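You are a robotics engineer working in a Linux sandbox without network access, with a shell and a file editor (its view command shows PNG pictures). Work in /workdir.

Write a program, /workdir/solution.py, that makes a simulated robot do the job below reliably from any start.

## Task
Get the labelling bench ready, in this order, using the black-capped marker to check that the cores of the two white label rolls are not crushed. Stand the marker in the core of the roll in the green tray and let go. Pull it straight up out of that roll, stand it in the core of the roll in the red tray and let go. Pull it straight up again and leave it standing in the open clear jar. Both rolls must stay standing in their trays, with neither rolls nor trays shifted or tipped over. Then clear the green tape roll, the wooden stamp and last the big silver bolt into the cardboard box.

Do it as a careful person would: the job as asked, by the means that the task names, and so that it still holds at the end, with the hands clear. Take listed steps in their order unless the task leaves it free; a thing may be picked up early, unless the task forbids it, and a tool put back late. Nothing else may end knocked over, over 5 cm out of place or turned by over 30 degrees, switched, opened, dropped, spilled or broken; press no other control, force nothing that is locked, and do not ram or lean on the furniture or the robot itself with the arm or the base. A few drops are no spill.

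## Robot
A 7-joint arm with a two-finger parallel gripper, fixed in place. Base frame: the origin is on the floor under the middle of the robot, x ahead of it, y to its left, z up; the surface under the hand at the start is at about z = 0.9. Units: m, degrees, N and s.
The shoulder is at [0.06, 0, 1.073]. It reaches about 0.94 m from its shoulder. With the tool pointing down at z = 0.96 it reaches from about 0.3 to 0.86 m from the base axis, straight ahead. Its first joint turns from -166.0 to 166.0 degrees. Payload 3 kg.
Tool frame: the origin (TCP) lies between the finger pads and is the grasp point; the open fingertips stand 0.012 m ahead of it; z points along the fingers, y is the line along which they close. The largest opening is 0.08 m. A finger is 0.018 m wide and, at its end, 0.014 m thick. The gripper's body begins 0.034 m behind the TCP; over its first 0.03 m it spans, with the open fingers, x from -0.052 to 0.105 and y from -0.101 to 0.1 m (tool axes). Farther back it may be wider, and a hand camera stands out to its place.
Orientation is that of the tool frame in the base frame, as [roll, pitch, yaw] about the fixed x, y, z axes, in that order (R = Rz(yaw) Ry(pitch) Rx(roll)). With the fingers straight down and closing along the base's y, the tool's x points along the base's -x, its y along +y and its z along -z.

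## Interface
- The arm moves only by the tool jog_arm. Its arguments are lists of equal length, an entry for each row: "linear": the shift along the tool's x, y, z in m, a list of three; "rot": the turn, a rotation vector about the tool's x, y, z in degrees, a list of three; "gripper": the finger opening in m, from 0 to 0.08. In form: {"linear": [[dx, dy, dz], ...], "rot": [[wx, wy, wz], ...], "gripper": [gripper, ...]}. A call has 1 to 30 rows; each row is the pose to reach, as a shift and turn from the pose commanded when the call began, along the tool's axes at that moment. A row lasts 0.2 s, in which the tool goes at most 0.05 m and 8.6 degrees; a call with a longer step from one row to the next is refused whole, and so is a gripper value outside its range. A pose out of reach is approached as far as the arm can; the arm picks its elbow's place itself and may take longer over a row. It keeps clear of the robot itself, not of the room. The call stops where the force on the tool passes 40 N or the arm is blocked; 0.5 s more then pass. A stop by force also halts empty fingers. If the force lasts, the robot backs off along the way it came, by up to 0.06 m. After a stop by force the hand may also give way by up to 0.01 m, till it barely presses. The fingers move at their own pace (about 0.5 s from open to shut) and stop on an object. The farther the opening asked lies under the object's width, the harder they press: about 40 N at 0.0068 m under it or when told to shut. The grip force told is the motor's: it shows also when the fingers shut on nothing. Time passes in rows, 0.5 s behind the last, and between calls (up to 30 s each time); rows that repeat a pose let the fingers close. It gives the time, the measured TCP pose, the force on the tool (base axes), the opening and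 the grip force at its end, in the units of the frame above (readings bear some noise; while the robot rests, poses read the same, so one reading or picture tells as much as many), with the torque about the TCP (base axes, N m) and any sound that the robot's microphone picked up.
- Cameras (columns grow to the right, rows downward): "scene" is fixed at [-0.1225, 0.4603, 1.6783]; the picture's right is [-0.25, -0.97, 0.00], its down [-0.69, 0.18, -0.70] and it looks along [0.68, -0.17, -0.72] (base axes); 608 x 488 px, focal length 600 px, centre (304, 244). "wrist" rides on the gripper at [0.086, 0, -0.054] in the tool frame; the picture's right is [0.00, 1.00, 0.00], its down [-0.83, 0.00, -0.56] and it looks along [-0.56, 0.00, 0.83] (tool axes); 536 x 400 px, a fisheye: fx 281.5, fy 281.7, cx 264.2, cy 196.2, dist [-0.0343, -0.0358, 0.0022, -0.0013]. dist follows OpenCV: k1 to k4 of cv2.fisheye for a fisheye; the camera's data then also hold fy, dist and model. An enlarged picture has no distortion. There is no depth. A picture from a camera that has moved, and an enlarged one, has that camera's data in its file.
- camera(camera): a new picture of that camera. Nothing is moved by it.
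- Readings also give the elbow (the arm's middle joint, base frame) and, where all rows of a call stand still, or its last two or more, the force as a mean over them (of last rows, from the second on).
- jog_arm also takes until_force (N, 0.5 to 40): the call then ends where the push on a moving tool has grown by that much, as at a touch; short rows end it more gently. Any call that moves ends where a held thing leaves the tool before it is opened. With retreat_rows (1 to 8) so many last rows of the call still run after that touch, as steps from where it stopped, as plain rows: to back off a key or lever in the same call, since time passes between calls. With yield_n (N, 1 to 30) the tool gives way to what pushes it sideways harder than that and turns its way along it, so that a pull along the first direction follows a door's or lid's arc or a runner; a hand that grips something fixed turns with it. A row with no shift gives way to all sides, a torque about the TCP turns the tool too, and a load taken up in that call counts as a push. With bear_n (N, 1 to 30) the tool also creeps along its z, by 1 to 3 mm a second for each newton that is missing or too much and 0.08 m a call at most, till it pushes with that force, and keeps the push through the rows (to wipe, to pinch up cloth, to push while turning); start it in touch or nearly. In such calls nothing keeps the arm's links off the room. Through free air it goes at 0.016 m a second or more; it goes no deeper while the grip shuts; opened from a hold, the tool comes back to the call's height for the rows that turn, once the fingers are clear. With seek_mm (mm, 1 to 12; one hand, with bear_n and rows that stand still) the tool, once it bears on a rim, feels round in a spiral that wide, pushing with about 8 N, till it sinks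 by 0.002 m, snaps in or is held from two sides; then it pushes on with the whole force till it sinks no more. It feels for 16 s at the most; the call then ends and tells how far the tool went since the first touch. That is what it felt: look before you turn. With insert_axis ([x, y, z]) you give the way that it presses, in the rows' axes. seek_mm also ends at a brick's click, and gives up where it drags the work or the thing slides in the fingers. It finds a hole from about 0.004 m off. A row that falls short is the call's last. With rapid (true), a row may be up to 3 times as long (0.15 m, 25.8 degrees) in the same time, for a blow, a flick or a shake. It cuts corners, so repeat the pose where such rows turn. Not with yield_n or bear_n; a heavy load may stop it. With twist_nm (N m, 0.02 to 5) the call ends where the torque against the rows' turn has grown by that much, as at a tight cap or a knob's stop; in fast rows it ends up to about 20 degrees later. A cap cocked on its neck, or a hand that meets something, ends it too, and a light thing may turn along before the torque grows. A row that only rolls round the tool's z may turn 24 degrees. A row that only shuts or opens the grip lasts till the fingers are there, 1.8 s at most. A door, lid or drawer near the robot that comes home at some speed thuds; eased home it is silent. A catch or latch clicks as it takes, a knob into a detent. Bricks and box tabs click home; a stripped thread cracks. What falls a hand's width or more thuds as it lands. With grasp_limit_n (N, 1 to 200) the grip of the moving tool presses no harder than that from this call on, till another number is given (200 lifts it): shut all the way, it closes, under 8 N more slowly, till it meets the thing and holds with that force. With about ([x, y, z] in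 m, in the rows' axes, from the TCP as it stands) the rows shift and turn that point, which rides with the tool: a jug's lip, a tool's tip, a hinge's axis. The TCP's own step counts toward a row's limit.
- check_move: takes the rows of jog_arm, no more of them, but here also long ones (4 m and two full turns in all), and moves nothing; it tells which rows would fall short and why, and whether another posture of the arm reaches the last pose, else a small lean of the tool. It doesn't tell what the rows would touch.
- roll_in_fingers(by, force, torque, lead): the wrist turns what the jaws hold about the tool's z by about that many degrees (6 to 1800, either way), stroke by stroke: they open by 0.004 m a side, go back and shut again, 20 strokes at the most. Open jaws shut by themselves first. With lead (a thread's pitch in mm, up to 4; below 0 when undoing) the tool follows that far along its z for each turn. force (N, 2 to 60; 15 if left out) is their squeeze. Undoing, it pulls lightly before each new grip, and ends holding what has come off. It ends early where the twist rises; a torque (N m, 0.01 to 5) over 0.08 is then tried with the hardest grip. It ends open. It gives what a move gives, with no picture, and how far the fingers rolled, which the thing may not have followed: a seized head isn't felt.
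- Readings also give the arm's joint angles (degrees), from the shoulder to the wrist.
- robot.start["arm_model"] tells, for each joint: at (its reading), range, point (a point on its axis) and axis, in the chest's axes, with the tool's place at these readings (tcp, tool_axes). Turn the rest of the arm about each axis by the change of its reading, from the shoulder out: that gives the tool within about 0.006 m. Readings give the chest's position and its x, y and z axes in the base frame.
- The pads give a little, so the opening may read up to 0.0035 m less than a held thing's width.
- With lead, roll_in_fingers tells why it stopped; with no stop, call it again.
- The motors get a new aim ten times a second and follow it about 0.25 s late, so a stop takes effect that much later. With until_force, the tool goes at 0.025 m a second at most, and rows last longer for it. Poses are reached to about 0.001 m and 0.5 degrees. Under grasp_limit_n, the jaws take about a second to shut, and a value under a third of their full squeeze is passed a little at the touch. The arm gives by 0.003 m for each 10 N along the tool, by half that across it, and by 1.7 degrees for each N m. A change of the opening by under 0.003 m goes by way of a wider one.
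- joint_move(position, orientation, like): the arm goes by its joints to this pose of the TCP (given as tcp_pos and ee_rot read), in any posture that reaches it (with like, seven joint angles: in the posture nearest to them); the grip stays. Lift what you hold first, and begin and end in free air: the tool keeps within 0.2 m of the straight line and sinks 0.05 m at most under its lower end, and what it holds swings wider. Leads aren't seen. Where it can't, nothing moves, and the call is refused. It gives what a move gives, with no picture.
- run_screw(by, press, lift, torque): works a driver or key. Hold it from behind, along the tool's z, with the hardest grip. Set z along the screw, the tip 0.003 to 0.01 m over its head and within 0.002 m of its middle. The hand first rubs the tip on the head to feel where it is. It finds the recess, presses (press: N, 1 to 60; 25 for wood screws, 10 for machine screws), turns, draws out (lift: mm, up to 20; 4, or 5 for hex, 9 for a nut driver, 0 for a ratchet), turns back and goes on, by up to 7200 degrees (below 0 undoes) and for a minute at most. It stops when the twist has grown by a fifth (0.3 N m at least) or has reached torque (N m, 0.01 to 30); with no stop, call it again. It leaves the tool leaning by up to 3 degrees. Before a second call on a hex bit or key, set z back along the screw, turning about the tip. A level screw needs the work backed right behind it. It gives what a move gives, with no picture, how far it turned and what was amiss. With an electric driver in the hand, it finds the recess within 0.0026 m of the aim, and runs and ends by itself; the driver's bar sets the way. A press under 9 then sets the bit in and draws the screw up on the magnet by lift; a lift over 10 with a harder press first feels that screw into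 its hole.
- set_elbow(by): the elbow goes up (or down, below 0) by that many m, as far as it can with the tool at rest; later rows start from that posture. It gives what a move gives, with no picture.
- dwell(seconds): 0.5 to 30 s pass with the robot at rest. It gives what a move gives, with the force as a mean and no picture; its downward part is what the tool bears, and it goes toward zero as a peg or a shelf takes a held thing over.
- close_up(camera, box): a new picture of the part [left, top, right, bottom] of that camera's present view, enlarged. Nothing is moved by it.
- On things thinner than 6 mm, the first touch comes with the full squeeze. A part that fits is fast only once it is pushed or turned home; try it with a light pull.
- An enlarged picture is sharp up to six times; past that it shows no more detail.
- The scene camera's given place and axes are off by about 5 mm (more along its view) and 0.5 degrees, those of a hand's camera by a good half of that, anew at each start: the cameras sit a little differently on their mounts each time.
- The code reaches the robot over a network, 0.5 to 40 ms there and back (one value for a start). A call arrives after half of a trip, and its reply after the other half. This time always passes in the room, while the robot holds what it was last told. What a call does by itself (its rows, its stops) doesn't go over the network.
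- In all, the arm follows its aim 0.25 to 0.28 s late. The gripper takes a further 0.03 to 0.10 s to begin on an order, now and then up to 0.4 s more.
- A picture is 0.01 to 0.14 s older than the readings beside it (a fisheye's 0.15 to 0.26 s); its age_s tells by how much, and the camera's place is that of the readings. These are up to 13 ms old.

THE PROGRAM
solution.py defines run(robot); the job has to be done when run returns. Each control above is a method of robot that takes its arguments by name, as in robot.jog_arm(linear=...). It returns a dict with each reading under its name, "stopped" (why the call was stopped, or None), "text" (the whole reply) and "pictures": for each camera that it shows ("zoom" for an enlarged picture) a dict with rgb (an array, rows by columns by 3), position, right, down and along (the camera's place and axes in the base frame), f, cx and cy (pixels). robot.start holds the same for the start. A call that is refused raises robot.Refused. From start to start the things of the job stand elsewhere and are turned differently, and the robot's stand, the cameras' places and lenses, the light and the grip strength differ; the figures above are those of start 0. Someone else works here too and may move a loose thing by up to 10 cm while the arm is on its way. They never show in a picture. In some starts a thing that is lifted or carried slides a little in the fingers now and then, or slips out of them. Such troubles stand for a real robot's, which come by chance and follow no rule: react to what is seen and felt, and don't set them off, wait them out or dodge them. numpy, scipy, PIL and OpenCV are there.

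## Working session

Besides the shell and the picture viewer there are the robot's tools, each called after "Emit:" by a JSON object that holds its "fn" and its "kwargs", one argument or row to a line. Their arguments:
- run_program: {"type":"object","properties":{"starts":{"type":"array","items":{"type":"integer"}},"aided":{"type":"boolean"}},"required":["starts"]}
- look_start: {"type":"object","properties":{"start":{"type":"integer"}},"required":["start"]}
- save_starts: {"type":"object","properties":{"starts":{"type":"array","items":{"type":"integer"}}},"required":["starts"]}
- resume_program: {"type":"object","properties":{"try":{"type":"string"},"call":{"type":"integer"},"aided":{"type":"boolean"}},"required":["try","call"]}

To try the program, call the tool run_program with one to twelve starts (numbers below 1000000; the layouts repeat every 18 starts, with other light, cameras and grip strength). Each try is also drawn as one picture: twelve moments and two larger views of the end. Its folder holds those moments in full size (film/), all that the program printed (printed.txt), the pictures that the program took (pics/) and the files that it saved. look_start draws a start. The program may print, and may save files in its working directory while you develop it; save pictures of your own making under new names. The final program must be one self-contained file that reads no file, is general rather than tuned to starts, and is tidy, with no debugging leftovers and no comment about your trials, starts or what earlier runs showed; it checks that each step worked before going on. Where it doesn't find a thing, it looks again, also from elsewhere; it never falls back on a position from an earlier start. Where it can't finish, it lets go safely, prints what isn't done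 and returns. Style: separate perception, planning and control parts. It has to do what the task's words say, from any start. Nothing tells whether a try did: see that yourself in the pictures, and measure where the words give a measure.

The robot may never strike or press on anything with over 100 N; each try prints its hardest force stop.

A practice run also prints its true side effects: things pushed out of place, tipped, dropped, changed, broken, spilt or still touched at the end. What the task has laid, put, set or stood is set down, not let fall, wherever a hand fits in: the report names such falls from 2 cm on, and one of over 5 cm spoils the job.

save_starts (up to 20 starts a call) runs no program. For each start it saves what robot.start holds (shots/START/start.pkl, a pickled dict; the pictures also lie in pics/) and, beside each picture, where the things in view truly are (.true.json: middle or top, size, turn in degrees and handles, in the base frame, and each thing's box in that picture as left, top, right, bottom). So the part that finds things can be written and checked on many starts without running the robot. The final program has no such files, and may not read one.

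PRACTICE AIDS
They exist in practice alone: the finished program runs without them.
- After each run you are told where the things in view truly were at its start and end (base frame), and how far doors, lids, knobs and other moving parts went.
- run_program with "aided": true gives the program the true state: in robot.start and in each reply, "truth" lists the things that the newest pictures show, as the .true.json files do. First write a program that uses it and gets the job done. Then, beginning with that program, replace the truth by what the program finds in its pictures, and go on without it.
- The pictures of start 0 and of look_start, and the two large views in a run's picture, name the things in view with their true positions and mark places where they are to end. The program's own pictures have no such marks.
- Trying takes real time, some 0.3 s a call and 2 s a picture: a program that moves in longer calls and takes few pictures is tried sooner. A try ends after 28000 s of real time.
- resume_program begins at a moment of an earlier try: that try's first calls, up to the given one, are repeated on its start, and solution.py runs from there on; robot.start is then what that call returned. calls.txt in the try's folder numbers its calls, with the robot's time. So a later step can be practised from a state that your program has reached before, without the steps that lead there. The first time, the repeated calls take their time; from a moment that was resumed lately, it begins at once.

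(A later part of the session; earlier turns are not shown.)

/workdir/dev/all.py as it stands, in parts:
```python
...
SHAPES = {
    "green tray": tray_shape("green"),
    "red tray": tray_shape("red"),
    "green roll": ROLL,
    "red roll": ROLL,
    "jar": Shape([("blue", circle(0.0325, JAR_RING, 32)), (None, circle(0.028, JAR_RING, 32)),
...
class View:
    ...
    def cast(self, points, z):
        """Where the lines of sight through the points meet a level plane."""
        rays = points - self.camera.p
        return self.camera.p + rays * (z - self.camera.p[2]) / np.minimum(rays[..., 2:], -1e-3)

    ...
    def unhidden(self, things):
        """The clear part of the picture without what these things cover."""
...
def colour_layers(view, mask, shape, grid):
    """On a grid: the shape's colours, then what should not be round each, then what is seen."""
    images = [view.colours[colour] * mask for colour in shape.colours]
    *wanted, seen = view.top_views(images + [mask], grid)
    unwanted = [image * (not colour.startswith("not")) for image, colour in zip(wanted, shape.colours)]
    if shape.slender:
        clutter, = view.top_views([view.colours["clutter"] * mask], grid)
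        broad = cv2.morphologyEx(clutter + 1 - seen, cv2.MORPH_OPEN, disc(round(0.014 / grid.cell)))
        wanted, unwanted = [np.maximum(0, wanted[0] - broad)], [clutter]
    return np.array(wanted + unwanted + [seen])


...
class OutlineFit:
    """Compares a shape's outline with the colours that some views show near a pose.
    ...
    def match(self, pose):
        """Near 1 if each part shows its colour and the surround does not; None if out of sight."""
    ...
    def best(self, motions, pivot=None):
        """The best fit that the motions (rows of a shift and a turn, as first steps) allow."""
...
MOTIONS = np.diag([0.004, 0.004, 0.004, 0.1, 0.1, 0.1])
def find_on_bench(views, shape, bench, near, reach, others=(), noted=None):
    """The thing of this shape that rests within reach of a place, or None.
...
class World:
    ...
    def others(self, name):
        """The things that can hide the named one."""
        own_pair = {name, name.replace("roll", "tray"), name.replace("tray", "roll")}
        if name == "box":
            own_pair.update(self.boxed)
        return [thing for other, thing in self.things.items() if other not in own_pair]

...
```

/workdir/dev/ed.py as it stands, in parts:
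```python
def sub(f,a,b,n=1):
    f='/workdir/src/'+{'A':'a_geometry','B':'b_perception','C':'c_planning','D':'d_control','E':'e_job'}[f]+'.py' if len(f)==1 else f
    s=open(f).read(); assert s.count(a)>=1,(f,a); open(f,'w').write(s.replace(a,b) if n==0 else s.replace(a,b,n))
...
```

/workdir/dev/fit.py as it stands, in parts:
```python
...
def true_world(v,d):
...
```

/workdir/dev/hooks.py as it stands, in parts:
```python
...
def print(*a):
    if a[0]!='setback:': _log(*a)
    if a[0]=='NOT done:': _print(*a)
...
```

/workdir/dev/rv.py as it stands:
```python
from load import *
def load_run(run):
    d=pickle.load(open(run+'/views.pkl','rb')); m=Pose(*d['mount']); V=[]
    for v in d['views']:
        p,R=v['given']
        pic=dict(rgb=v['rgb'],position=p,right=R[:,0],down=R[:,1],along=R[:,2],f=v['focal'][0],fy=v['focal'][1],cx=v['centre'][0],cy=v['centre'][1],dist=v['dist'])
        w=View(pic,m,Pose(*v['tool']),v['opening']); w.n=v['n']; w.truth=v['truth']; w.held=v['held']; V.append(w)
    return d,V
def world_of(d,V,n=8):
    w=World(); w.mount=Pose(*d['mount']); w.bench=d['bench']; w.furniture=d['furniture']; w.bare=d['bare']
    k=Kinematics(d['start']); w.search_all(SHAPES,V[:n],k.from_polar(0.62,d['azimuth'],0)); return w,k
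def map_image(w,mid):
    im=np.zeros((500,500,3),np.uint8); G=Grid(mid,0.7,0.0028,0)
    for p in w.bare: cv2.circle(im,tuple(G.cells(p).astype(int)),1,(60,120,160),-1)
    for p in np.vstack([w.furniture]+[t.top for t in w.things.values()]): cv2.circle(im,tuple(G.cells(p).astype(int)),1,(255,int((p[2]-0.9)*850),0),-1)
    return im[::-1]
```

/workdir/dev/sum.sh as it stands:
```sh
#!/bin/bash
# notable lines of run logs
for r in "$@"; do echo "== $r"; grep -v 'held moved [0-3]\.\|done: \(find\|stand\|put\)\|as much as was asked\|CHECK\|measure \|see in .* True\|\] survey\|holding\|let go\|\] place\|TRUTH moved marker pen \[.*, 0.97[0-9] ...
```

View /tmp/a.png

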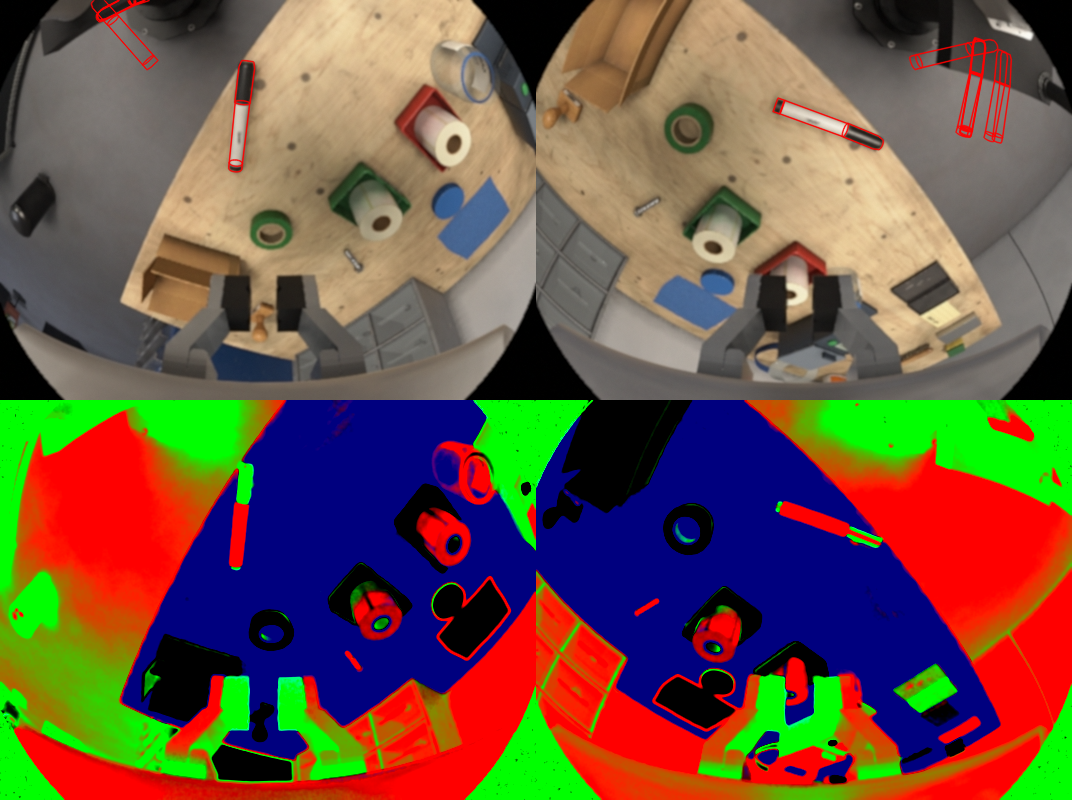

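```bash
cd /workdir/dev && cat load.py ed.py && cat > t18.py <<'EOF'
import sys
from rv import *
from fit import true_world
runs=sorted(glob.glob('/workdir/runs/021_start*'))+sorted(glob.glob('/workdir/runs/020_start*'))
T=[];F=[]
sh=SHAPES['marker']; sh.least_match=-1
rng=np.random.default_rng(0)
for r in runs:
    d,V=load_run(r)
    for v in V:
        t=v.truth.get('marker pen')
        if v.held or not t: continue
        lying=t['centre'][2]<0.912
        if not lying and rng.random()>0.25: continue
        if lying and v.n<33 and rng.random()>0.3: continue
        w=true_world(v,d); oth=w.others('marker')
        if lying:
            m=w['marker']; f=OutlineFit([v],[v.unhidden(oth)],sh,m.pose)
            if f.match(m.pose) is not None and np.linalg.norm(m.middle-v.camera.p)<0.45:
                T.append((round(f.best(MOTIONS[[0,1,5]]).match,2),r[-11:],v.n))
            oth=oth+[m]
        near=v.cast(v.camera.p+v.camera.R[:,2],d['bench'])
        f=find_on_bench([v],sh,d['bench'],near,0.25,oth)
        if f: F.append((round(f.match,2),r[-11:],v.n))
T.sort();F.sort(reverse=True)
print(len(T),T[:12],np.percentile([t[0] for t in T],[5,25,50]));print(len(F),F[:15],sum(f[0]>0.4 for f in F))
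EOF
time python t18.py
python - <<'EOF'
from ed import *
sub('B','''    unwanted = [image * (not colour.startswith("not")) for image, colour in zip(wanted, shape.colours)]
''','''    own = np.array([not colour.startswith("not") for colour in shape.colours])
    unwanted = [np.max(np.array(wanted)[own], axis=0) * is_own for is_own in own]
''')
EOF
time python t18.py
```

```text
import os
os.environ['OMP_NUM_THREADS']='1'; os.environ['OPENBLAS_NUM_THREADS']='1'
import glob,sys,pickle,time,json
exec(compile(''.join(open(f).read() for f in sorted(glob.glob('/workdir/src/*.py'))),'/workdir/dev/all.py','exec'))
open('/workdir/dev/all.py','w').write(''.join(open(f).read() for f in sorted(glob.glob('/workdir/src/*.py'))))
cv2.setNumThreads(1)
TN={'green tray':'pass tray','red tray':'reject tray','green roll':'pass tray','red roll':'reject tray','jar':'sample jar','box':'cardboard box','marker':'marker pen','tape':'insulating tape','stamp':'rubber stamp','bolt':'bolt'}
def err(name,th,t):
    if th is None: return f'{name}: NONE'
    ax=th.pose.R[:,2] if name in('marker','bolt') else th.pose.R[:,0]
    if name=='bolt': ax=-ax
    per=th.shape.period
    dy=(np.degrees(heading(ax))-t['yaw']+per/2)%per-per/2 if per else 0
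    e=(th.middle-t['centre'])*1e3
    return f'{name}: {e[0]:.1f},{e[1]:.1f},{dy:.0f}d m{th.match:.2f}'
def sub(f,a,b,n=1):
    f='/workdir/src/'+{'A':'a_geometry','B':'b_perception','C':'c_planning','D':'d_control','E':'e_job'}[f]+'.py' if len(f)==1 else f
    s=open(f).read(); assert s.count(a)>=1,(f,a); open(f,'w').write(s.replace(a,b) if n==0 else s.replace(a,b,n))
def between(f,a,b,new):
    """replace from the start of a up to (not including) b"""
    f='/workdir/src/'+{'A':'a_geometry','B':'b_perception','C':'c_planning','D':'d_control','E':'e_job'}[f]+'.py' if len(f)==1 else f
    s=open(f).read(); i=s.index(a); j=s.index(b,i) if b else len(s); open(f,'w').write(s[:i]+new+s[j:])
Still running in the background as job /tmp/bash_jobs.1000/af7ecea52ea4 (pid 6717).
```

```bash
cd /workdir && cut -c1-200 runs/021_start13/log.txt | sed -n '/put the tape in the box/,$p'; cat runs/021_start13/printed.txt | tail -20; cat dev/drops.py
```

```text
[299 535s] done: put the tape in the box
[305 546s] measure stamp:-1.9,-0.7,0.9 m0.91
[310 561s] measure stamp:-0.5,-0.9,0.9 m0.88
[317 568s] TRUTH moved rubber stamp [0.901, 0.129, 0.939] [0.901, 0.127, 0.939] 161.0 0
[318 572s] holding stamp p[0.9023 0.1274 0.9579] yaw11 lean22 q[  -5   57   22   57   -4   46 -186] w0.0297
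[322 584s] SOUND heard: thud
[322 584s] DROPPED stamp [0.8615 0.1591 1.0777]
[323 584s] SETBACK a move fell short (the held thing left the tool)
[323 584s] let go stamp p[0.8616 0.1592 1.0786] yaw-97 lean-21 q[  2  52  10  43  11  74 -77] w0.0 [-0.2, -0.2, -0.1] low z 1.0158
[325 587s] SETBACK there is no free way to a viewpoint
[334 630s] NEARBY False stamp:NONE  89
[339 643s] measure box:0.2,-0.1,1.2 m0.85
[339 643s] changed 43
[339 643s] arrived False stamp:NONE
[340 645s] FIND AGAIN stamp
[376 705s] elbow [19.1, -12.9, -36.0, 102.2, -7.3, 88.2, 6.2] [19.2, -13.0, -35.9, 102.2, -7.4, 88.2, 6.3]
[378 706s] SETBACK the stamp was not found
[381 717s] elbow [19.1, -13.2, -35.9, 102.4, -7.5, 88.2, 6.3] [19.1, -13.2, -35.9, 102.4, -7.5, 88.2, 6.3]
[383 720s] FIND AGAIN stamp
[387 729s] elbow [17.6, -22.7, 36.1, 109.1, 13.2, 89.5, -11.6] [30.8, -19.8, 26.2, 109.3, 8.8, 88.6, -7.5]
[421 781s] SETBACK the stamp was not found
[425 794s] FIND AGAIN stamp
[429 803s] elbow [17.4, -22.8, 36.1, 109.0, 13.2, 89.6, -11.9] [31.4, -19.7, 25.6, 109.2, 8.5, 88.6, -7.7]
[463 855s] SETBACK the stamp was not found
[467 868s] FIND AGAIN stamp
[471 877s] elbow [17.3, -22.7, 36.3, 109.5, 13.4, 89.1, -11.7] [31.6, -19.6, 25.5, 109.6, 8.6, 88.2, -7.4]
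[505 929s] SETBACK the stamp was not found
[509 941s] FIND AGAIN stamp
[513 950s] elbow [17.4, -22.5, 36.1, 108.9, 13.0, 89.8, -12.0] [30.4, -19.5, 26.4, 109.0, 8.6, 88.9, -8.0]
[547 999s] SETBACK the stamp was not found
[551 1009s] NOT done: put the stamp in the box
[551 1009s] NOT done: put the bolt in the box
real 1201s cpu 291s
NOT done: put the stamp in the box
NOT done: put the bolt in the box

# ---- DEV: drop things on purpose, to practise the recovery
_RNG=[None]; _DUE=[None]; _SEEN={}
_WHICH=__WHICH__
def _arm_drop(s,r,n,*a):
    if _RNG[0] is None: _RNG[0]=np.random.default_rng(int(abs(s.arm.robot.start['pictures']['wrist']['rgb'].sum()))+__SEED__)
    _SEEN[n]=_SEEN.get(n,0)+1
    key=n if not s.marker_in or n!='marker' else 'pulled'
    _SEEN[key+'!']=_SEEN.get(key+'!',0)+1
    _DUE[0]=int(_RNG[0].integers(*_WHICH[key])) if key in _WHICH and _SEEN[key+'!']==1 else None
_wrap(Job,'close_on',_arm_drop)
_jog0=Arm._jog
def _jog(s,poses,**o):
    if _DUE[0] is None or o or not _JOB[0].held or s.opening>0: return _jog0(s,poses,**o)
    if _DUE[0]>=len(poses):
        _DUE[0]-=len(poses); return _jog0(s,poses,**o)
    k=_DUE[0]; _DUE[0]=None; rows=s._rows(poses[:k+4]); w=min(0.08,s.width+0.012)
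    rows['gripper']=[0.0]*k+[w]*(len(rows['rot'])-k); s.reading=s.robot.jog_arm(**rows)
    _log('DROPPED',_JOB[0].held_name,s.pose.p)
    _jog0(s,[s.pose]); return 'the held thing left the tool'
Arm._jog=_jog
```

```bash
cat /tmp/bash_jobs.1000/af7ecea52ea4/stdout | tail -5; cat /tmp/bash_jobs.1000/af7ecea52ea4/stderr; cd /workdir; cat src/c_planning.py
```

```text
    """replace from the start of a up to (not including) b"""
    f='/workdir/src/'+{'A':'a_geometry','B':'b_perception','C':'c_planning','D':'d_control','E':'e_job'}[f]+'.py' if len(f)==1 else f
    s=open(f).read(); i=s.index(a); j=s.index(b,i) if b else len(s); open(f,'w').write(s[:i]+new+s[j:])
179 [(np.float64(0.42), '/021_start6', 88), (np.float64(0.44), '/021_start0', 77), (np.float64(0.5), '020_start76', 147), (np.float64(0.52), '020_start76', 109), (np.float64(0.57), '/021_start1', 26), (np.float64(0.58), '021_start13', 36), (np.float64(0.59), '/021_start6', 84), (np.float64(0.59), '020_start82', 25), (np.float64(0.59), '020_start83', 33), (np.float64(0.6), '/021_start9', 102), (np.float64(0.6), '020_start83', 25), (np.float64(0.61), '/021_start1', 34)] [0.599 0.74  0.83 ]
372 [(np.float64(0.79), '020_start76', 56), (np.float64(0.76), '020_start79', 46), (np.float64(0.72), '/021_start6', 88), (np.float64(0.72), '/021_start1', 47), (np.float64(0.7), '021_start12', 51), (np.float64(0.69), '020_start88', 41), (np.float64(0.68), '020_start84', 58), (np.float64(0.67), '020_start88', 46), (np.float64(0.66), '020_start88', 289), (np.float64(0.66), '020_start73', 45), (np.float64(0.65), '020_start84', 258), (np.float64(0.65), '/021_start3', 395), (np.float64(0.64), '020_start82', 77), (np.float64(0.64), '/021_start5', 49), (np.float64(0.63), '020_start88', 282)] 250

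real	9m42.181s
user	9m36.163s
sys	0m1.520s
# ==================================================================================================
# Planning: the arm's reach and the room that it needs
# ==================================================================================================

class Kinematics:
    """The arm's joints, as robot.start describes them."""

    def __init__(self, start):
        model = start["arm_model"]
        chest = Pose(start["chest position"], np.transpose(start["chest axes"]))
        self.home = np.radians(model["at"])
        self.low, self.high = np.radians(np.add(model["range"], [10, -10])).T
        self.low[3] = np.radians(42)        # straighter than this, the elbow has no reach in hand
        self.points = chest.apply(model["point"])
        self.axes = unit(np.array(model["axis"])) @ chest.R.T
        self.tool = chest @ Pose(model["tcp"], np.transpose(model["tool_axes"]))
        self.shoulder = self.points[0]
        self.wrist = self.tool.local(self.points[5])
        self.reach = np.linalg.norm(self.forward(self.low)[1][5] - self.shoulder)

    def forward(self, joints):
        """The tool's pose, and a point and the direction of each joint's axis."""
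        moved, points, axes = Pose(), [], []
        for point, axis, angle in zip(self.points, self.axes, joints - self.home):
            points.append(moved.apply(point))
            axes.append(moved.R @ axis)
            rotation = turn(axis * angle)
            moved = moved @ Pose(point - rotation @ point, rotation)
        return moved @ self.tool, np.array(points), np.array(axes)

    def solve(self, target, joints, steps=30, slack=0.0):
        """Joint angles for a pose, found from a posture near it; None if it is out of reach."""
        low, high = self.low - slack, self.high + slack
        for _ in range(steps):
            tool, points, axes = self.forward(joints)
            miss = np.append(target.p - tool.p, 0.3 * cv2.Rodrigues(target.R @ tool.R.T)[0])
            if np.linalg.norm(miss) < 0.001:
                return joints
            jacobian = np.hstack([np.cross(axes, tool.p - points), 0.3 * axes]).T
            step = jacobian.T @ np.linalg.solve(jacobian @ jacobian.T + 4e-4 * np.eye(6), miss)
            joints = np.clip(joints + step / max(1, np.abs(step).max() / 0.4), low, high)
        return None

    def polar(self, point):
        offset = point[:2] - self.shoulder[:2]
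        return np.linalg.norm(offset), heading(offset)

    def from_polar(self, radius, azimuth, z):
        return np.append(self.shoulder[:2] + radius * np.array([np.cos(azimuth), np.sin(azimuth)]), z)

    def may_reach(self, places, R):
        """Whether the arm is long enough to hold the tool so at these places."""
        offsets = (places - self.shoulder) @ R
        across = np.linalg.norm(offsets[..., :2], axis=-1) - np.linalg.norm(self.wrist[:2])
        return np.hypot(across, offsets[..., 2] + self.wrist[2]) < self.reach

    def posture(self, target):
        """An easy, elbow-up posture for a pose; None if it is out of reach."""
        if not self.may_reach(target.p, target.R):
            return None
        azimuth = self.polar(target.apply(UP * self.wrist[2]))[1]
        roll = wrap(azimuth + np.pi - tool_angles(target.R)[0] + np.pi / 4) - np.pi / 4
        return self.solve(target, np.array([azimuth, 0.3, 0, 1.6, 0, 1.2, roll]))

    def link_boxes(self, joints):
        """The wrist and the forearm as boxes."""
        tool, points, axes = self.forward(joints)
        frames = [Pose(points[5], np.column_stack([np.cross(axes[5], along), axes[5], along]))
                  for along in (tool.R[:, 2], axes[4])]
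        toward_hand = sorted([0, frames[0].local(tool.p)[0]])
        return (boxes_at(frames[0], [(toward_hand, (-0.055, 0.055), (-0.055, 0.055))])
                + boxes_at(frames[1], [((-0.055, 0.055), (-0.06, 0.13), (-0.38, 0.055))]))


def tool_angles(R):
    """A tool orientation as its yaw, and the swing that then tips it from straight down."""
    tilt = swing(-UP, R[:, 2])
    return heading(turn(-tilt) @ R[:, 0]), tilt


def boxes_at(pose, spans):
    """Boxes, given by their spans in a frame, as (middle, axes, half sizes)."""
    return [(pose.apply(np.mean(span, axis=1)), pose.R, np.ptp(span, axis=1) / 2) for span in spans]


def hand_boxes(pose, opening, load=None):
    boxes = boxes_at(pose, HAND_BODY + finger_spans(opening))
    if load:
        corners = load.shape.corners
        boxes += boxes_at(pose @ load.pose, [np.column_stack([corners.min(0), corners.max(0)])])
    return boxes


class Obstacles:
    """The bench and the top points of all that stands on it; below them nothing is free."""

    def __init__(self, bench, points):
        self.bench, self.points = bench, points
        self.tree = cKDTree(points[:, :2])

    def lift_needed(self, boxes, margin, over_bench=0.0):
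        """How far some boxes must rise to keep a margin; below 0 if they may sink that far."""
        middles, axes, halves = (np.array(column) for column in zip(*boxes))
        extents = np.einsum("bij,bj->bi", np.abs(axes), halves + margin)
        depths = np.einsum("bj,bj->b", np.abs(axes[:, 2]), halves)
        lift = np.max(self.bench + over_bench - middles[:, 2] + depths)
        nearby = self.tree.query_ball_point(middles[:, :2], extents[:, :2].max(1), p=np.inf)
        for middle, R, half, near in zip(middles, axes, halves + margin, nearby):
            if near:
                local = (self.points[near] - middle) @ R
                up = np.where(np.abs(R[2]) < 1e-6, 1e-6, R[2])
                through, span = local / up, half / np.abs(up)
                enter, leave = (through - span).max(1), (through + span).min(1)
                lift = max(lift, leave[enter < leave].max(initial=-1))
        return lift

    def crowding(self, boxes, margins=(0.003, 0.006, 0.011, 0.018)):
        """0 if boxes can come down to their place with room to spare, more if tight, else inf."""
        for missing, margin in zip(range(len(margins), 0, -1), margins):
            if self.lift_needed(boxes, margin) > 0:
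                return np.inf if margin == margins[0] else missing ** 2 / 3
        return 0.0


def reachable(kinematics, obstacles, pose, rise):
    """Whether the arm can take a pose, and the same pose higher up, with its links free."""
    joints = kinematics.posture(pose)
    return (joints is not None and kinematics.solve(pose.shifted(UP * rise), joints) is not None
            and obstacles.lift_needed(kinematics.link_boxes(joints), 0.01, 0.03) <= 0)


# The margin that the hand keeps at a route's ends, and inward and upright for sweep_path.
DETOURS = ((0.02, 0, 0), (0.02, 0.08, 0.7), (0.02, 0.18, 1), (0.002, 0.08, 0.7), (0.002, 0.18, 1))


def sweep_path(kinematics, start, goal, long_way, inward, upright):
    """Poses that go round the robot from start to goal.

    On the way the hand draws in by so much, and loses that share of its tilt.
    """
    (radius, azimuth), (end_radius, end_azimuth) = kinematics.polar(start.p), kinematics.polar(goal.p)
    (yaw, tilt), (end_yaw, end_tilt) = tool_angles(start.R), tool_angles(goal.R)
    sweep, spin = wrap(end_azimuth - azimuth), wrap(end_yaw - yaw)
    spin -= long_way * np.copysign(2 * np.pi, spin)
    travel = abs(sweep) * max(radius, end_radius) + abs(end_radius - radius) + 2 * inward
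    turning = abs(spin) + (1 + upright) * np.linalg.norm(end_tilt - tilt)
    count = 3 + int((1.4 if inward else 1) * max(travel / 0.025, turning / 0.09))
    path = []
    for t in np.linspace(0, 1, count):
        bulge, share = np.sin(np.pi * t), t * t * (3 - 2 * t) if inward else t
        r = radius + share * (end_radius - radius)
        place = kinematics.from_polar(max(r - inward * bulge, min(r, 0.4)), azimuth + share * sweep,
                                      start.p[2] + share * (goal.p[2] - start.p[2]))
        tipped = turn((tilt + share * (end_tilt - tilt)) * (1 - upright * bulge ** 2))
        path.append(Pose(place, tipped @ tool_down(yaw + share * spin)))
    return path


def routes(kinematics, obstacles, start, joints, goal, opening, load):
    """Lists of poses that lead from above start, over all obstacles, to above goal.

    A load goes by the lowest way, so that it has the least way to fall if it slips.
    """
    def lift(pose, end_margin):
        from_ends = min(np.linalg.norm(pose.p - end.p) for end in (start, goal))
        margin = min(0.02, end_margin + 0.3 * from_ends)
        return obstacles.lift_needed(hand_boxes(pose, opening, load), margin, 0.035)

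    def candidates():
        for (end_margin, inward, upright), long_way in itertools.product(DETOURS, (False, True)):
            at_ends = max(0, lift(start, end_margin), lift(goal, end_margin))
            if at_ends > 0.16:
                continue
            path = sweep_path(kinematics, start, goal, long_way, inward, upright)
            level = np.array([pose.p[2] for pose in path])
            lifts = np.array([lift(pose, end_margin) for pose in path])
            if lifts.max() < 0.12 + at_ends + inward:
                profiles = [level + arch_over(np.maximum(lifts, 0))]
                if load:
                    profiles.append(ramps_over(level + lifts, level[0], level[-1]))
                for heights in profiles:
                    cost = heights.max() + heights.mean() + 0.001 * len(path) - 2 * end_margin
                    yield cost, [pose.at_height(z) for pose, z in zip(path, heights)]

    for _, path in sorted(candidates(), key=lambda entry: entry[0]) if load else candidates():
        if links_stay_free(kinematics, obstacles, joints, path + [goal]):
            yield path


def arch_over(heights):
    """The lowest arch without dips that passes over all the heights."""
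    arch = heights.copy()
    for a, b in itertools.combinations(range(len(heights)), 2):
        arch[a:b + 1] = np.maximum(arch[a:b + 1], np.linspace(heights[a], heights[b], b - a + 1))
    return arch


def ramps_over(heights, first, last):
    """A low way from a first to a last height, with ramps over all the heights between."""
    heights = np.maximum(heights, min(first, last))
    heights[[0, -1]] = np.maximum(heights[[0, -1]], [first, last])
    steps = np.arange(len(heights))
    return np.max(heights - 0.02 * np.maximum(0, np.abs(steps - steps[:, None]) - 1), axis=1)


def links_stay_free(kinematics, obstacles, joints, path):
    for pose in path:
        joints = kinematics.solve(pose, joints, 12, slack=0.12)
        if joints is None or obstacles.lift_needed(kinematics.link_boxes(joints), 0.005, 0.02) > 0:
            return False
    return True


def sidestep(kinematics, obstacles, pose, opening, load):
    """A pose a short level step away from something tall that is close to the hand, if any."""
    def lift(shift, margin):
        return obstacles.lift_needed(hand_boxes(pose.shifted(shift), opening, load), margin)

    steps = (length * way for length in (0.04, 0.08) for way in level_directions(16))
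    freeing = (step for step in steps if lift(step, 0.04) < 0.08
               and all(lift(share * step, 0.002) <= 0 for share in np.linspace(0.125, 1, 8))
               and reachable(kinematics, obstacles, pose.shifted(step), 0.02))
    step = next(freeing, None) if lift(0, 0.025) > 0.12 else None
    return None if step is None else pose.shifted(step)


def viewpoints(kinematics, obstacles, point, distance, yaw, opening, load, leans=(0, 12, -12, 24)):
    """Free poses from which the hand's camera sees a point, those nearest to a yaw first."""
    sight = unit(np.array([-0.42, 0.3 if load else 0.0, 0.9]))      # past a load, to one side
    choices = itertools.product(wrap(full_circle(12)), enumerate(leans), (0, 0.06, 0.12, 0.2))
    for spin, (_, lean), extra in sorted(choices, key=lambda c: abs(c[0]) + c[1][0] + 15 * c[2]):
        R = tool_down(yaw + spin, np.radians(lean))
        pose = Pose(point - R @ (CAMERA_PLACE + (distance + extra) * sight), R)
        if (obstacles.lift_needed(hand_boxes(pose, opening, load), 0.02, 0.03) <= 0
                and reachable(kinematics, obstacles, pose, 0.02)):
            yield pose


# ==================================================================================================
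# Planning: how to take hold of things and where to put them
# ==================================================================================================

HOVER = 0.09            # over a grasp, for a last look
BOX_HOVER = 0.108       # of a thing over its place on the box's floor
MOST_FALL = 0.058       # the hand does not fit between the box's flaps, so low things drop in
# Leans of the tool in degrees, and what they cost.
LEANS = {0: 0, 10: 0.6, -10: 0.6, 19: 1.4, -19: 1.6, 27: 2.4, -25: 2.8, 33: 4}


@dataclass
class Choice:
    """A pose of the tool for taking or leaving something; the lower its cost, the better."""
    pose: Pose
    opening: float
    cost: float
    width: float = 0.0          # of the thing between the fingers
    fall: float = 0.0           # from where the thing is let go to where it lands


def feasible(kinematics, obstacles, choices, rise):
    """The choices that are free from above and within reach, best first."""
    queue = [(choice.cost, n, False) for n, choice in enumerate(choices)
             if kinematics.may_reach(choice.pose.p + UP * rise, choice.pose.R)]
    heapq.heapify(queue)
    while queue:
        _, n, checked = heapq.heappop(queue)
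        choice = choices[n]
        if not checked:
            choice.cost += obstacles.crowding(hand_boxes(choice.pose, choice.opening))
            heapq.heappush(queue, (choice.cost, n, True))
        elif choice.cost < np.inf and reachable(kinematics, obstacles, choice.pose, rise):
            yield choice


def fingertip_drop(R, opening):
    """How far the lowest corner of the fingers lies below the TCP."""
    return np.abs(R[2]) @ [FINGER_HALF_WIDTH, opening / 2 + 0.016, FINGERTIP]


def grasps_at(point, direction, floor, width, opening, leans, rolls=((0, 0),), cost=0.0):
    """Grasps at a point that close across a direction, with the camera toward that direction.

    leans and rolls (about the direction) map degrees to costs; the fingers stay above floor.
    """
    across = unit(np.cross(direction, UP))
    level = np.column_stack([direction, across, np.cross(direction, across)])
    choices = []
    for (lean, lean_cost), (roll, roll_cost) in itertools.product(leans.items(), dict(rolls).items()):
        rolled = level @ turn(X * np.radians(roll))
        R, away = rolled @ turn(Y * np.radians(lean)), -rolled[:, 2]
        shift = max(0, floor + fingertip_drop(R, opening) - point[2]) / away[2]
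        on_pads = np.abs(away @ R) @ [FINGER_HALF_WIDTH, 0, FINGERTIP] - shift
        if on_pads > 0.0025:
            choices.append(Choice(Pose(point + shift * away, R), opening,
                                  cost + lean_cost + roll_cost, width))
    return choices


def level_directions(count):
    return circle(1, 0, count)


def marker_grasps_to_stand(marker, bench):
    """Leaning grasps on a lying marker's cap, so that a quarter turn stands it on its tail."""
    return [choice for along, cost in ((0.112, 0), (0.122, 0.6), (0.098, 1.2))
            for choice in grasps_at(marker.pose.apply(UP * along), -marker.pose.R[:, 2], bench + 0.002,
                                    0.018, 0.038, {38: 0, 32: 0.7, 26: 2}, {0: 0, -5: 1, 5: 1}, cost)]


def marker_grasps_to_shift(marker, bench):
    """Any grasps on a lying marker, for laying it down elsewhere."""
    return [choice for along, side, opening in itertools.product(
                (0.072, 0.055, 0.04, 0.025, 0.105, 0.12), (-1, 1), (0.038, 0.028))
            for choice in grasps_at(marker.pose.apply(UP * along), side * marker.pose.R[:, 2],
                                    bench + 0.002, 0.018, opening, {0: 0, 15: 2, -15: 2, 30: 3},
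                                    {0: 0, -8: 2, 8: 2}, 20 * abs(along - 0.072) + (opening < 0.03))]


def marker_grasps_from_above(marker, holder):
    """Grasps on a standing marker's cap that set it upright in its holder as they close."""
    cap = marker.pose.apply(UP * (MARKER_LENGTH - 0.022))
    choices = []
    for yaw, (lean, cost) in itertools.product(full_circle(24), {-15: 0, 0: 1, -28: 1.5}.items()):
        R = tool_down(yaw, np.radians(lean))
        along, across, _ = (cap - holder.pose.p) @ tool_down(yaw)
        shift = across - np.clip(across, -0.002, 0.002)
        choices.append(Choice(Pose(cap - shift * R[:, 1], R), OPEN, cost + 100 * abs(along), 0.018))
    return choices


def bolt_grasps(bolt, bench):
    """Grasps across the bolt's shank, askew ones that turn it as they close, and ones on its ends."""
    axis, floor = bolt.pose.R[:, 2], bench + 0.001
    holds = [(along * axis, skew, 0.011, opening, 200 * abs(along) + abs(skew) / 8 + (opening < 0.03))
             for along, opening in itertools.product((0, -0.01, 0.01), (0.032, 0.024))
             for skew in ((0, -13, 13, -26, 26) if opening > 0.03 and not along else (0,))]
    holds.append((0, 90, BOLT_LENGTH, 0.076, 6))
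    return [choice for (offset, skew, width, opening, cost), side in itertools.product(holds, (-1, 1))
            for choice in grasps_at(bolt.middle + offset, side * turn(UP * np.radians(skew)) @ axis,
                                    floor, width, opening, LEANS, cost=cost)]


def tape_grasps(tape, bench):
    """Grasps on the tape's wall with one finger in its hole, or on its faces if it is on edge."""
    axis = tape.pose.R[:, 2]
    if abs(axis[2]) < 0.5:
        return [choice for side in (-1, 1) for choice in grasps_at(
            tape.middle + UP * 0.018, side * np.cross(axis, UP), bench, 0.019, 0.045, LEANS)]
    return [choice for direction, side in itertools.product(level_directions(24), (-1, 1))
            for choice in grasps_at(tape.middle + side * 0.023 * np.cross(direction, UP), direction,
                                    bench + 0.004, 0.015, 0.032, LEANS)]


def stamp_grasps(stamp, bench):
    """Grasps on the stamp's knob, and on its neck and base if it has fallen over."""
    lengthwise, crosswise, axis = stamp.pose.R.T
    upright = axis[2] > 0.9
    # The place on the stamp, the line along which the fingers close, the width there and the cost.
    heights = {KNOB_HEIGHT - 0.004: 0, KNOB_HEIGHT + 0.004: 3} if upright else {KNOB_HEIGHT: 1}
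    holds = [((0, 0, height), closing, 2 * KNOB_RADIUS, cost + 3 * abs(closing @ axis))
             for closing in level_directions(24)[:12] for height, cost in heights.items()]
    if not upright:
        holds += [((x, 0, 0.009), closing, width, 0.5) for x in (-0.02, 0, 0.02)
                  for closing, width in ((lengthwise, 0.062), (crosswise, 0.028), (axis, 0.018))
                  if abs(closing[2]) < 0.35 and (x == 0 or width < 0.06)]
        holds.append(((0, 0, 0.034), np.cross(axis, UP), 0.017, 1))
    choices = []
    for (place, closing, width, cost), side in itertools.product(holds, (-1, 1)):
        rolls = {0: 0, -12: 3, 12: 3} if place[2] > 0.05 else {0: 0}
        choices += grasps_at(stamp.pose.apply(place), side * unit(np.cross(closing, UP)), bench + 0.003,
                             width, min(OPEN, width + 0.024), {**LEANS, 23: 2}, rolls, cost)
    if upright:
        return choices
    itself = Obstacles(-np.inf, stamp.top)
    return [choice for choice in choices
            if itself.lift_needed(hand_boxes(choice.pose, choice.width + 0.01), 0) <= 0]


def marker_stands(held, foot, now):
    """Tool poses that stand the held marker upright on a foot point, nearest to now first."""
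    upright = turn(swing(now.R @ held.pose.R[:, 2], UP)) @ now.R
    return [Choice(Pose(foot - R @ held.pose.p, R), 0.05, abs(spin) / 2)
            for spin in wrap(full_circle(24)) for R in [turn(UP * spin) @ upright]]


def layings(held, taken_as, near, bare, bench):
    """Tool poses, turned as it was taken but for the yaw, that set a thing on wide bare bench."""
    tree = cKDTree(bare[:, :2])
    spots = bare[np.unique(np.round(bare[:, :2] / 0.03), axis=0, return_index=True)[1]]
    body = held.pose.apply(held.shape.corners) @ taken_as.T
    middle = np.append((body.min(0) + body.max(0))[:2] / 2, body[:, 2].min())
    room = top_points((body[:, None] - middle + circle(0.025, 0, 8)).reshape(-1, 3), 0.02)
    for spot, spin in itertools.product(spots[np.argsort(np.linalg.norm(spots - near, axis=1))],
                                        full_circle(12)):
        rotation, spot = turn(UP * spin), np.append(spot[:2], bench)
        if tree.query((spot + room @ rotation.T)[:, :2])[0].max() < 0.008:
            yield Pose(spot - rotation @ middle, rotation @ taken_as)


def fall_cost(fall):
    return 300 * fall + 1200 * max(0, fall - 0.045)


def box_placements(kinematics, obstacles, box, contents, held, lean, opening, tilt_cost, keep_room):
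    """Choices that leave the held thing in the box as low as the hand can go, best first.

    Each radian by which the tool's lean differs from the given one costs tilt_cost; with
    keep_room the thing goes to one end of the box.
    """
    body = held.pose.apply(held.shape.corners)
    middle = body.mean(0)
    outline = top_points(held.pose.apply(held.shape.surface) @ tool_down(0, lean).T, 0.008)
    outline = outline @ tool_down(0, lean) - middle
    spots = block(np.linspace(-0.045, 0.045, 19), np.linspace(-0.03, 0.03, 11), [0])
    filled = box.pose.local(np.vstack([thing.top for thing in contents] + [np.full(3, 9.0)]))
    queue = []
    for new_lean in [lean] + [a for a in np.radians(list(LEANS)) if 0.05 < abs(a - lean) < 0.6]:
        upright = tool_down(0, new_lean)[2]
        under_palm = np.min(block(*HAND_BODY[0]) @ upright) - np.min(body @ upright)
        settling = np.min((body - middle) @ tool_down(0, lean)[2]) - np.min((body - middle) @ upright)
        least_fall = max(0, BOX_TOP + 0.003 - BOX_FLOOR - under_palm)
        in_the_way = cKDTree(filled[filled[:, 2] > least_fall, :2])
        for yaw in full_circle(24):
            R = tool_down(yaw, new_lean)
            spread = (body - middle) @ R.T @ box.pose.R
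            places = box.pose.apply(spots + UP * (BOX_FLOOR - spread[:, 2].min())) - R @ middle
            to_walls = np.minimum(BOX_INSIDE - spots[:, :2] - spread[:, :2].max(0),
                                  BOX_INSIDE + spots[:, :2] + spread[:, :2].min(0)).min(1)
            fits = (to_walls > 0.004) & kinematics.may_reach(places + UP * BOX_HOVER, R)
            covered = spots[fits, None] + outline @ R.T @ box.pose.R
            to_others = in_the_way.query(covered[..., :2], distance_upper_bound=0.012)[0].min(1)
            costs = (0.012 / np.minimum(to_walls[fits], 0.012) - 1
                     + np.interp(to_others, [0.002, 0.004, 0.007, 0.012], [25, 7, 2, 0])
                     + keep_room * np.interp(np.abs(spots[fits, 0]), [0, 0.02, 0.025], [20, 0.75, 0])
                     + tilt_cost * abs(new_lean - lean) + 300 * max(0, settling))
            for k in np.argsort(costs)[:48:3]:
                queue.append((costs[k] + fall_cost(least_fall), len(queue), False,
                              Choice(Pose(places[fits][k], R), opening, costs[k])))
    heapq.heapify(queue)
    while queue:
        cost, n, checked, choice = heapq.heappop(queue)
        if not checked:
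            fall = max(0, obstacles.lift_needed(hand_boxes(choice.pose, opening), 0.003))
            if fall < MOST_FALL:
                choice = replace(choice, pose=choice.pose.shifted(UP * fall), fall=fall)
                heapq.heappush(queue, (choice.cost + fall_cost(fall), n, True, choice))
        elif reachable(kinematics, obstacles, choice.pose, BOX_HOVER - choice.fall):
            yield replace(choice, cost=cost)
```

```bash
cd /workdir; cat src/d_control.py; sed -n 312,332p src/e_job.py; for s in 1 3 5 6 9 12; do W=170 dev/sum.sh runs/021_start$s | grep -v "changed [0-9]\{4\}\|TRUTH moved insulating tape .*0.91[03]*\] \|^real\|elbow\|arrived True\|TRUTH moved rubber stamp.*0.943\] "; done
```

```text
# ==================================================================================================
# Control
# ==================================================================================================

class Arm:
    """Moves the arm and the fingers, and takes the hand camera's pictures."""

    MOST_ROWS = 30
    FULL_GRIP = 200

    def __init__(self, robot):
        self.robot, self.reading = robot, robot.start
        self.opening = OPEN

    @property
    def pose(self):
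        return Pose(self.reading["tcp_pos"],
                    Rotation.from_euler("xyz", self.reading["ee_rot"], degrees=True).as_matrix())

    @property
    def joints(self):
        return np.radians(self.reading["joint angles"])

    @property
    def width(self):
        return self.reading["gripper_width"]

    def _call(self, control, **arguments):
        try:
            self.reading = control(**arguments)
        except self.robot.Refused as refusal:
            raise Setback(f"a move was refused: {refusal}") from refusal
        return self.reading["stopped"]

    def _rows(self, poses):
        """Poses as rows; the turns run on past half a circle instead of jumping back."""
        here, turns = self.pose, [np.zeros(3)]
        for pose in poses:
            short = rotvec(here.R.T @ pose.R)
            turns.append(min(short, short - 2 * np.pi * unit(short),
                             key=lambda spin: np.linalg.norm(spin - turns[-1])))
        return {"linear": [here.local(pose.p).tolist() for pose in poses],
                "rot": np.degrees(turns[1:]).tolist(), "gripper": [self.opening] * len(poses)}

    def _jog(self, poses, **options):
        return self._call(self.robot.jog_arm, **self._rows(poses), **options)

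    def _send(self, poses, step, **options):
        """Goes through poses in rows no longer than step; tells why it stopped early, if it did."""
        rows, last = [], self.pose
        for pose in poses:
            shift, spin = pose.p - last.p, rotvec(last.R.T @ pose.R)
            count = 1 + int(max(np.linalg.norm(shift) / step, np.linalg.norm(spin) / 0.125))
            rows += [Pose(last.p + t * shift, last.R @ turn(t * spin))
                     for t in np.arange(1, count + 1) / count]
            last = pose
        for first in range(0, len(rows), self.MOST_ROWS):
            stopped = self._jog(rows[first:first + self.MOST_ROWS], **options)
            if stopped:
                return stopped
        return None

    def can_follow(self, poses):
        """Whether the robot finds all these poses within its reach and clear of its own body."""
        picks = np.linspace(0, len(poses) - 1, min(len(poses), self.MOST_ROWS)).round().astype(int)
        try:
            reply = self.robot.check_move(**self._rows([poses[i] for i in picks]))
        except self.robot.Refused:
            return False
        return "fall short" not in reply["text"]

    def follow(self, poses, step=0.04):
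        stopped = self._send(poses, step)
        miss = np.linalg.norm(self.pose.p - poses[-1].p)
        if stopped or miss > 0.015 or angle_between(self.pose.R, poses[-1].R) > 0.09:
            raise Setback(f"a move fell short ({stopped or 'out of reach'})")

    def move(self, pose, step=0.04):
        self.follow([pose], step)

    def rise(self, by, step=0.02):
        self.move(self.pose.shifted(UP * by), step)

    def settle(self, pose):
        """Goes to a pose as exactly as the arm can."""
        for _ in range(4):
            if np.linalg.norm(self.pose.p - pose.p) < 7e-4 and angle_between(self.pose.R, pose.R) < 0.005:
                return
            self.move(pose, 0.015)

    def feel(self, pose, step=0.004, force=3.0):
        """Goes slowly to a pose; True if it touched something on the way."""
        return bool(self._send([pose], step, until_force=force))

    def raise_elbow(self):
        self._call(self.robot.set_elbow, by=0.3)

    def change_posture(self, pose, joints):
        """Goes by the joints to a pose, in the posture nearest to these angles."""
        angles = Rotation.from_matrix(pose.R).as_euler("xyz", degrees=True)
        self._call(self.robot.joint_move, position=pose.p.tolist(), orientation=angles.tolist(),
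                   like=np.degrees(joints).tolist())

    def set_fingers(self, opening, force=FULL_GRIP):
        self.opening = opening
        self._jog([self.pose], grasp_limit_n=force)

    def grip(self):
        """Closes gently, so that the thing can settle between the pads, and then firmly."""
        self.set_fingers(0.0, 6)
        self.set_fingers(0.0)

    def look(self, mount):
        self.reading = self.robot.dwell(seconds=0.5)
        picture = self.robot.camera(camera="wrist")["pictures"]["wrist"]
        return View(picture, mount, self.pose, self.width)


        self.held_name = self.held = None
        self.arm.set_fingers(min(opening, OPEN))

    def set_down(self, suits=lambda thing: True):
        """Sets the held thing down on open bench, in a place that suits."""
        world, opening = self.world, self.arm.width + 0.02
        obstacles = world.obstacles()
        for pose in layings(self.held, self.taken_as, self.arm.pose.p, world.bare, world.bench):
            laid = Thing(self.held.shape, pose @ self.held.pose)
            if (obstacles.tree.query(laid.pose.apply(laid.shape.corners)[:, :2])[0].min() > 0.025
                    and obstacles.lift_needed(hand_boxes(pose, opening, self.held), 0.012) < 0.004
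                    and suits(laid) and reachable(self.kinematics, obstacles, pose, HOVER)
                    and self.travel(pose.shifted(UP * 0.035))):
                self.arm.feel(pose.shifted(UP * 0.001), 0.002)
                self.check_hold()
                self.let_go(opening)
                self.arm.rise(HOVER)
                return
        raise Setback(f"there is no free place for the {self.held_name}")

    def back_off(self):
== runs/021_start1
[142 259s] held moved 4.1 [ 29.4   0.2 111.7] [-0.265  0.004 -0.964] marker:1.1,2.6,0.2 m0.93 90
[191 340s] SOUND heard: thud
[191 340s] DROPPED tape [ 0.567  -0.3755  1.0273]
[192 341s] SETBACK a move fell short (the held thing left the tool)
[203 362s] NEARBY True tape:1.8,0.4,1.7 m0.72 [0. 0. 1.] 0
[307 532s] DROPPED bolt [ 0.6225 -0.3096  0.9756]
[308 533s] SETBACK a move fell short (the held thing left the tool)
[318 548s] NEARBY True bolt:1.6,-0.8,-1.8 m0.87 [-0.81  0.58  0.  ] 0
== runs/021_start3
[60 155s] SOUND heard: thud
[60 155s] DROPPED marker [0.5213 0.3958 1.079 ]
[61 156s] SETBACK a move fell short (the held thing left the tool)
[168 322s] TRUTH moved insulating tape [0.661, 0.128, 0.909] [0.733, 0.085, 0.909] -167.0 0
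[174 328s] SETBACK the tape is no longer under the fingers
[181 343s] TRACKED 85mm tape:1.7,-0.4,1.8 m0.81
[205 388s] DROPPED tape [0.6205 0.0758 0.9589]
[206 389s] SETBACK a move fell short (the held thing left the tool)
[217 412s] NEARBY True tape:1.2,-0.1,1.8 m0.77 [0. 0. 1.] 0
[284 556s] DROPPED stamp [0.5682 0.4307 1.036 ]
[285 557s] SETBACK a move fell short (the held thing left the tool)
[295 571s] NEARBY True stamp:0.8,-0.4,2.5 m0.83 [-0.93 -0.21 -0.31] 108
[325 638s] SETBACK the stamp met something on its way into the box
[333 658s] SETBACK the stamp met something on its way into the box
[374 760s] DROPPED bolt [0.5042 0.1714 0.9554]
[375 761s] SETBACK a move fell short (the held thing left the tool)
[386 781s] NEARBY True bolt:0.8,2.2,0.3 m0.68 [0.83 0.55 0.  ] 60
[420 856s] TRUTH moved rubber stamp [0.861, 0.228, 0.929] [0.861, 0.23, 0.928] 149.0 113
== runs/021_start5
[62 152s] TRUTH moved insulating tape [0.691, -0.203, 0.909] [0.692, -0.205, 0.909] 74.0 0
[62 156s] DROPPED marker [ 0.6417 -0.0829  1.1045]
[63 157s] SETBACK a move fell short (the held thing left the tool)
[72 168s] see in green roll False marker:-13.5,92.8,-59.6 m1.00 lean None 145
[72 168s] FIND AGAIN marker
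[80 181s] NEARBY True marker:2.7,1.3,1.6 m0.83 [0.94 0.34 0.  ] 145
[106 209s] TRUTH moved marker pen [0.663, -0.172, 0.908] [0.663, -0.17, 0.908] 19.0 142
[114 228s] TRUTH moved marker pen [0.463, -0.134, 0.91] [0.471, -0.134, 0.909] 79.0 162
[268 459s] DROPPED tape [ 0.4713 -0.1819  0.9516]
[269 460s] SETBACK a move fell short (the held thing left the tool)
[280 476s] NEARBY True tape:0.6,1.3,1.5 m0.74 [0. 0. 1.] 0
[339 590s] DROPPED stamp [ 0.5684 -0.349   1.0681]
[340 591s] SETBACK a move fell short (the held thing left the tool)
[351 613s] NEARBY False stamp:NONE  48
[382 670s] DROPPED bolt [ 0.5345 -0.2094  1.0194]
[383 671s] SETBACK a move fell short (the held thing left the tool)
[393 686s] NEARBY True bolt:3.1,-0.1,-2.0 m0.76 [-0.88  0.47  0.  ] 0
== runs/021_start6
[51 136s] TRUTH moved marker pen [0.407, 0.223, 0.909] [0.381, 0.275, 0.909] -60.0 0
[52 137s] TRUTH moved marker pen [0.381, 0.275, 0.909] [0.365, 0.307, 0.909] -60.0 0
[57 141s] SETBACK the marker is no longer under the fingers
[70 164s] TRACKED 94mm marker:1.7,0.6,0.7 m0.89
[95 200s] DROPPED marker [0.3474 0.3143 0.9502]
[96 201s] SETBACK a move fell short (the held thing left the tool)
[98 207s] FIND AGAIN marker
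[106 218s] NEARBY True marker:1.1,2.0,0.7 m0.85 [0.86 0.51 0.  ] 0
[164 299s] SETBACK the marker has slipped out of the fingers
[169 309s] FIND AGAIN marker
[178 326s] NEARBY True marker:-0.4,-0.7,1.7 m0.78 [-0.85  0.53  0.  ] 54
[211 375s] held moved 6.2 [79.9  0.8 83.3] [-0.741 -0.004 -0.672] marker:0.6,-1.6,0.8 m0.91 91
[338 570s] DROPPED tape [0.7459 0.232  1.029 ]
[339 571s] SETBACK a move fell short (the held thing left the tool)
[349 586s] NEARBY True tape:1.2,3.7,-9.4 m0.65 [0. 0. 1.] 21
[364 610s] TRUTH moved insulating tape [0.682, 0.262, 0.92] [0.684, 0.263, 0.919] -48.0 21
[364 612s] SETBACK the fingers met something on their way down
[370 623s] TRACKED 7mm tape:5.1,2.4,-8.4 m0.71
[374 639s] TRACKED 9mm tape:-1.7,7.7,-8.4 m0.71
[383 648s] SETBACK the fingers met something on their way down
[389 659s] TRACKED 8mm tape:5.9,2.8,-8.4 m0.70
[393 674s] FIND AGAIN tape
[401 685s] NEARBY True tape:2.6,4.5,-8.4 m0.62 [0. 0. 1.] 21
[409 696s] TRUTH moved insulating tape [0.683, 0.264, 0.919] [0.686, 0.269, 0.919] -46.0 18
[457 783s] SOUND heard: thud
[457 783s] DROPPED stamp [0.8857 0.1637 1.0646]
[458 784s] SETBACK a move fell short (the held thing left the tool)
[468 796s] NEARBY False stamp:NONE  0
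[494 836s] TRUTH moved bolt [0.681, 0.213, 0.909] [0.678, 0.213, 0.909] -143.0 0
[499 848s] DROPPED bolt [0.6101 0.1332 0.9484]
[500 850s] SETBACK a move fell short (the held thing left the tool)
[510 864s] NEARBY True bolt:0.4,-0.8,-1.9 m0.83 [-0.97  0.26  0.  ] 0
== runs/021_start9
[65 163s] DROPPED marker [0.5308 0.3328 1.0349]
[66 164s] SETBACK a move fell short (the held thing left the tool)
[68 168s] FIND AGAIN marker
[76 183s] NEARBY True marker:0.0,2.2,1.6 m0.78 [0.8 0.6 0. ] 20
[309 536s] DROPPED stamp [0.6847 0.1218 0.999 ]
[310 537s] SETBACK a move fell short (the held thing left the tool)
[320 554s] NEARBY True stamp:0.2,0.7,1.3 m0.84 [-0.69 -0.72  0.03] 89
[386 673s] DROPPED bolt [0.756  0.1503 1.0191]
[387 674s] SETBACK a move fell short (the held thing left the tool)
[397 689s] NEARBY True bolt:-0.9,-1.6,2.0 m0.86 [-0.93  0.38  0.  ] 120
== runs/021_start12
[60 153s] DROPPED marker [0.4358 0.2931 0.9969]
[61 154s] SETBACK a move fell short (the held thing left the tool)
[63 160s] FIND AGAIN marker
[71 173s] NEARBY True marker:1.7,2.6,1.0 m0.80 [0.79 0.61 0.  ] 18
[262 452s] SOUND heard: thud
[262 452s] DROPPED tape [0.708  0.1515 1.0231]
[263 453s] SETBACK a move fell short (the held thing left the tool)
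[273 468s] NEARBY False tape:NONE  0
[305 517s] SOUND heard: thud
[305 517s] DROPPED stamp [0.7138 0.2158 1.0716]
[306 518s] SETBACK a move fell short (the held thing left the tool)
[316 534s] NEARBY True stamp:0.4,-0.9,1.1 m0.89 [0. 0. 1.] 0
[379 642s] TRUTH moved bolt [0.464, 0.066, 0.909] [0.465, 0.068, 0.909] 149.0 0
[384 656s] DROPPED bolt [0.5155 0.0998 0.9708]
[385 657s] SETBACK a move fell short (the held thing left the tool)
[396 680s] NEARBY True bolt:1.9,-1.3,-1.6 m0.79 [ 0.94 -0.35  0.  ] 0
```

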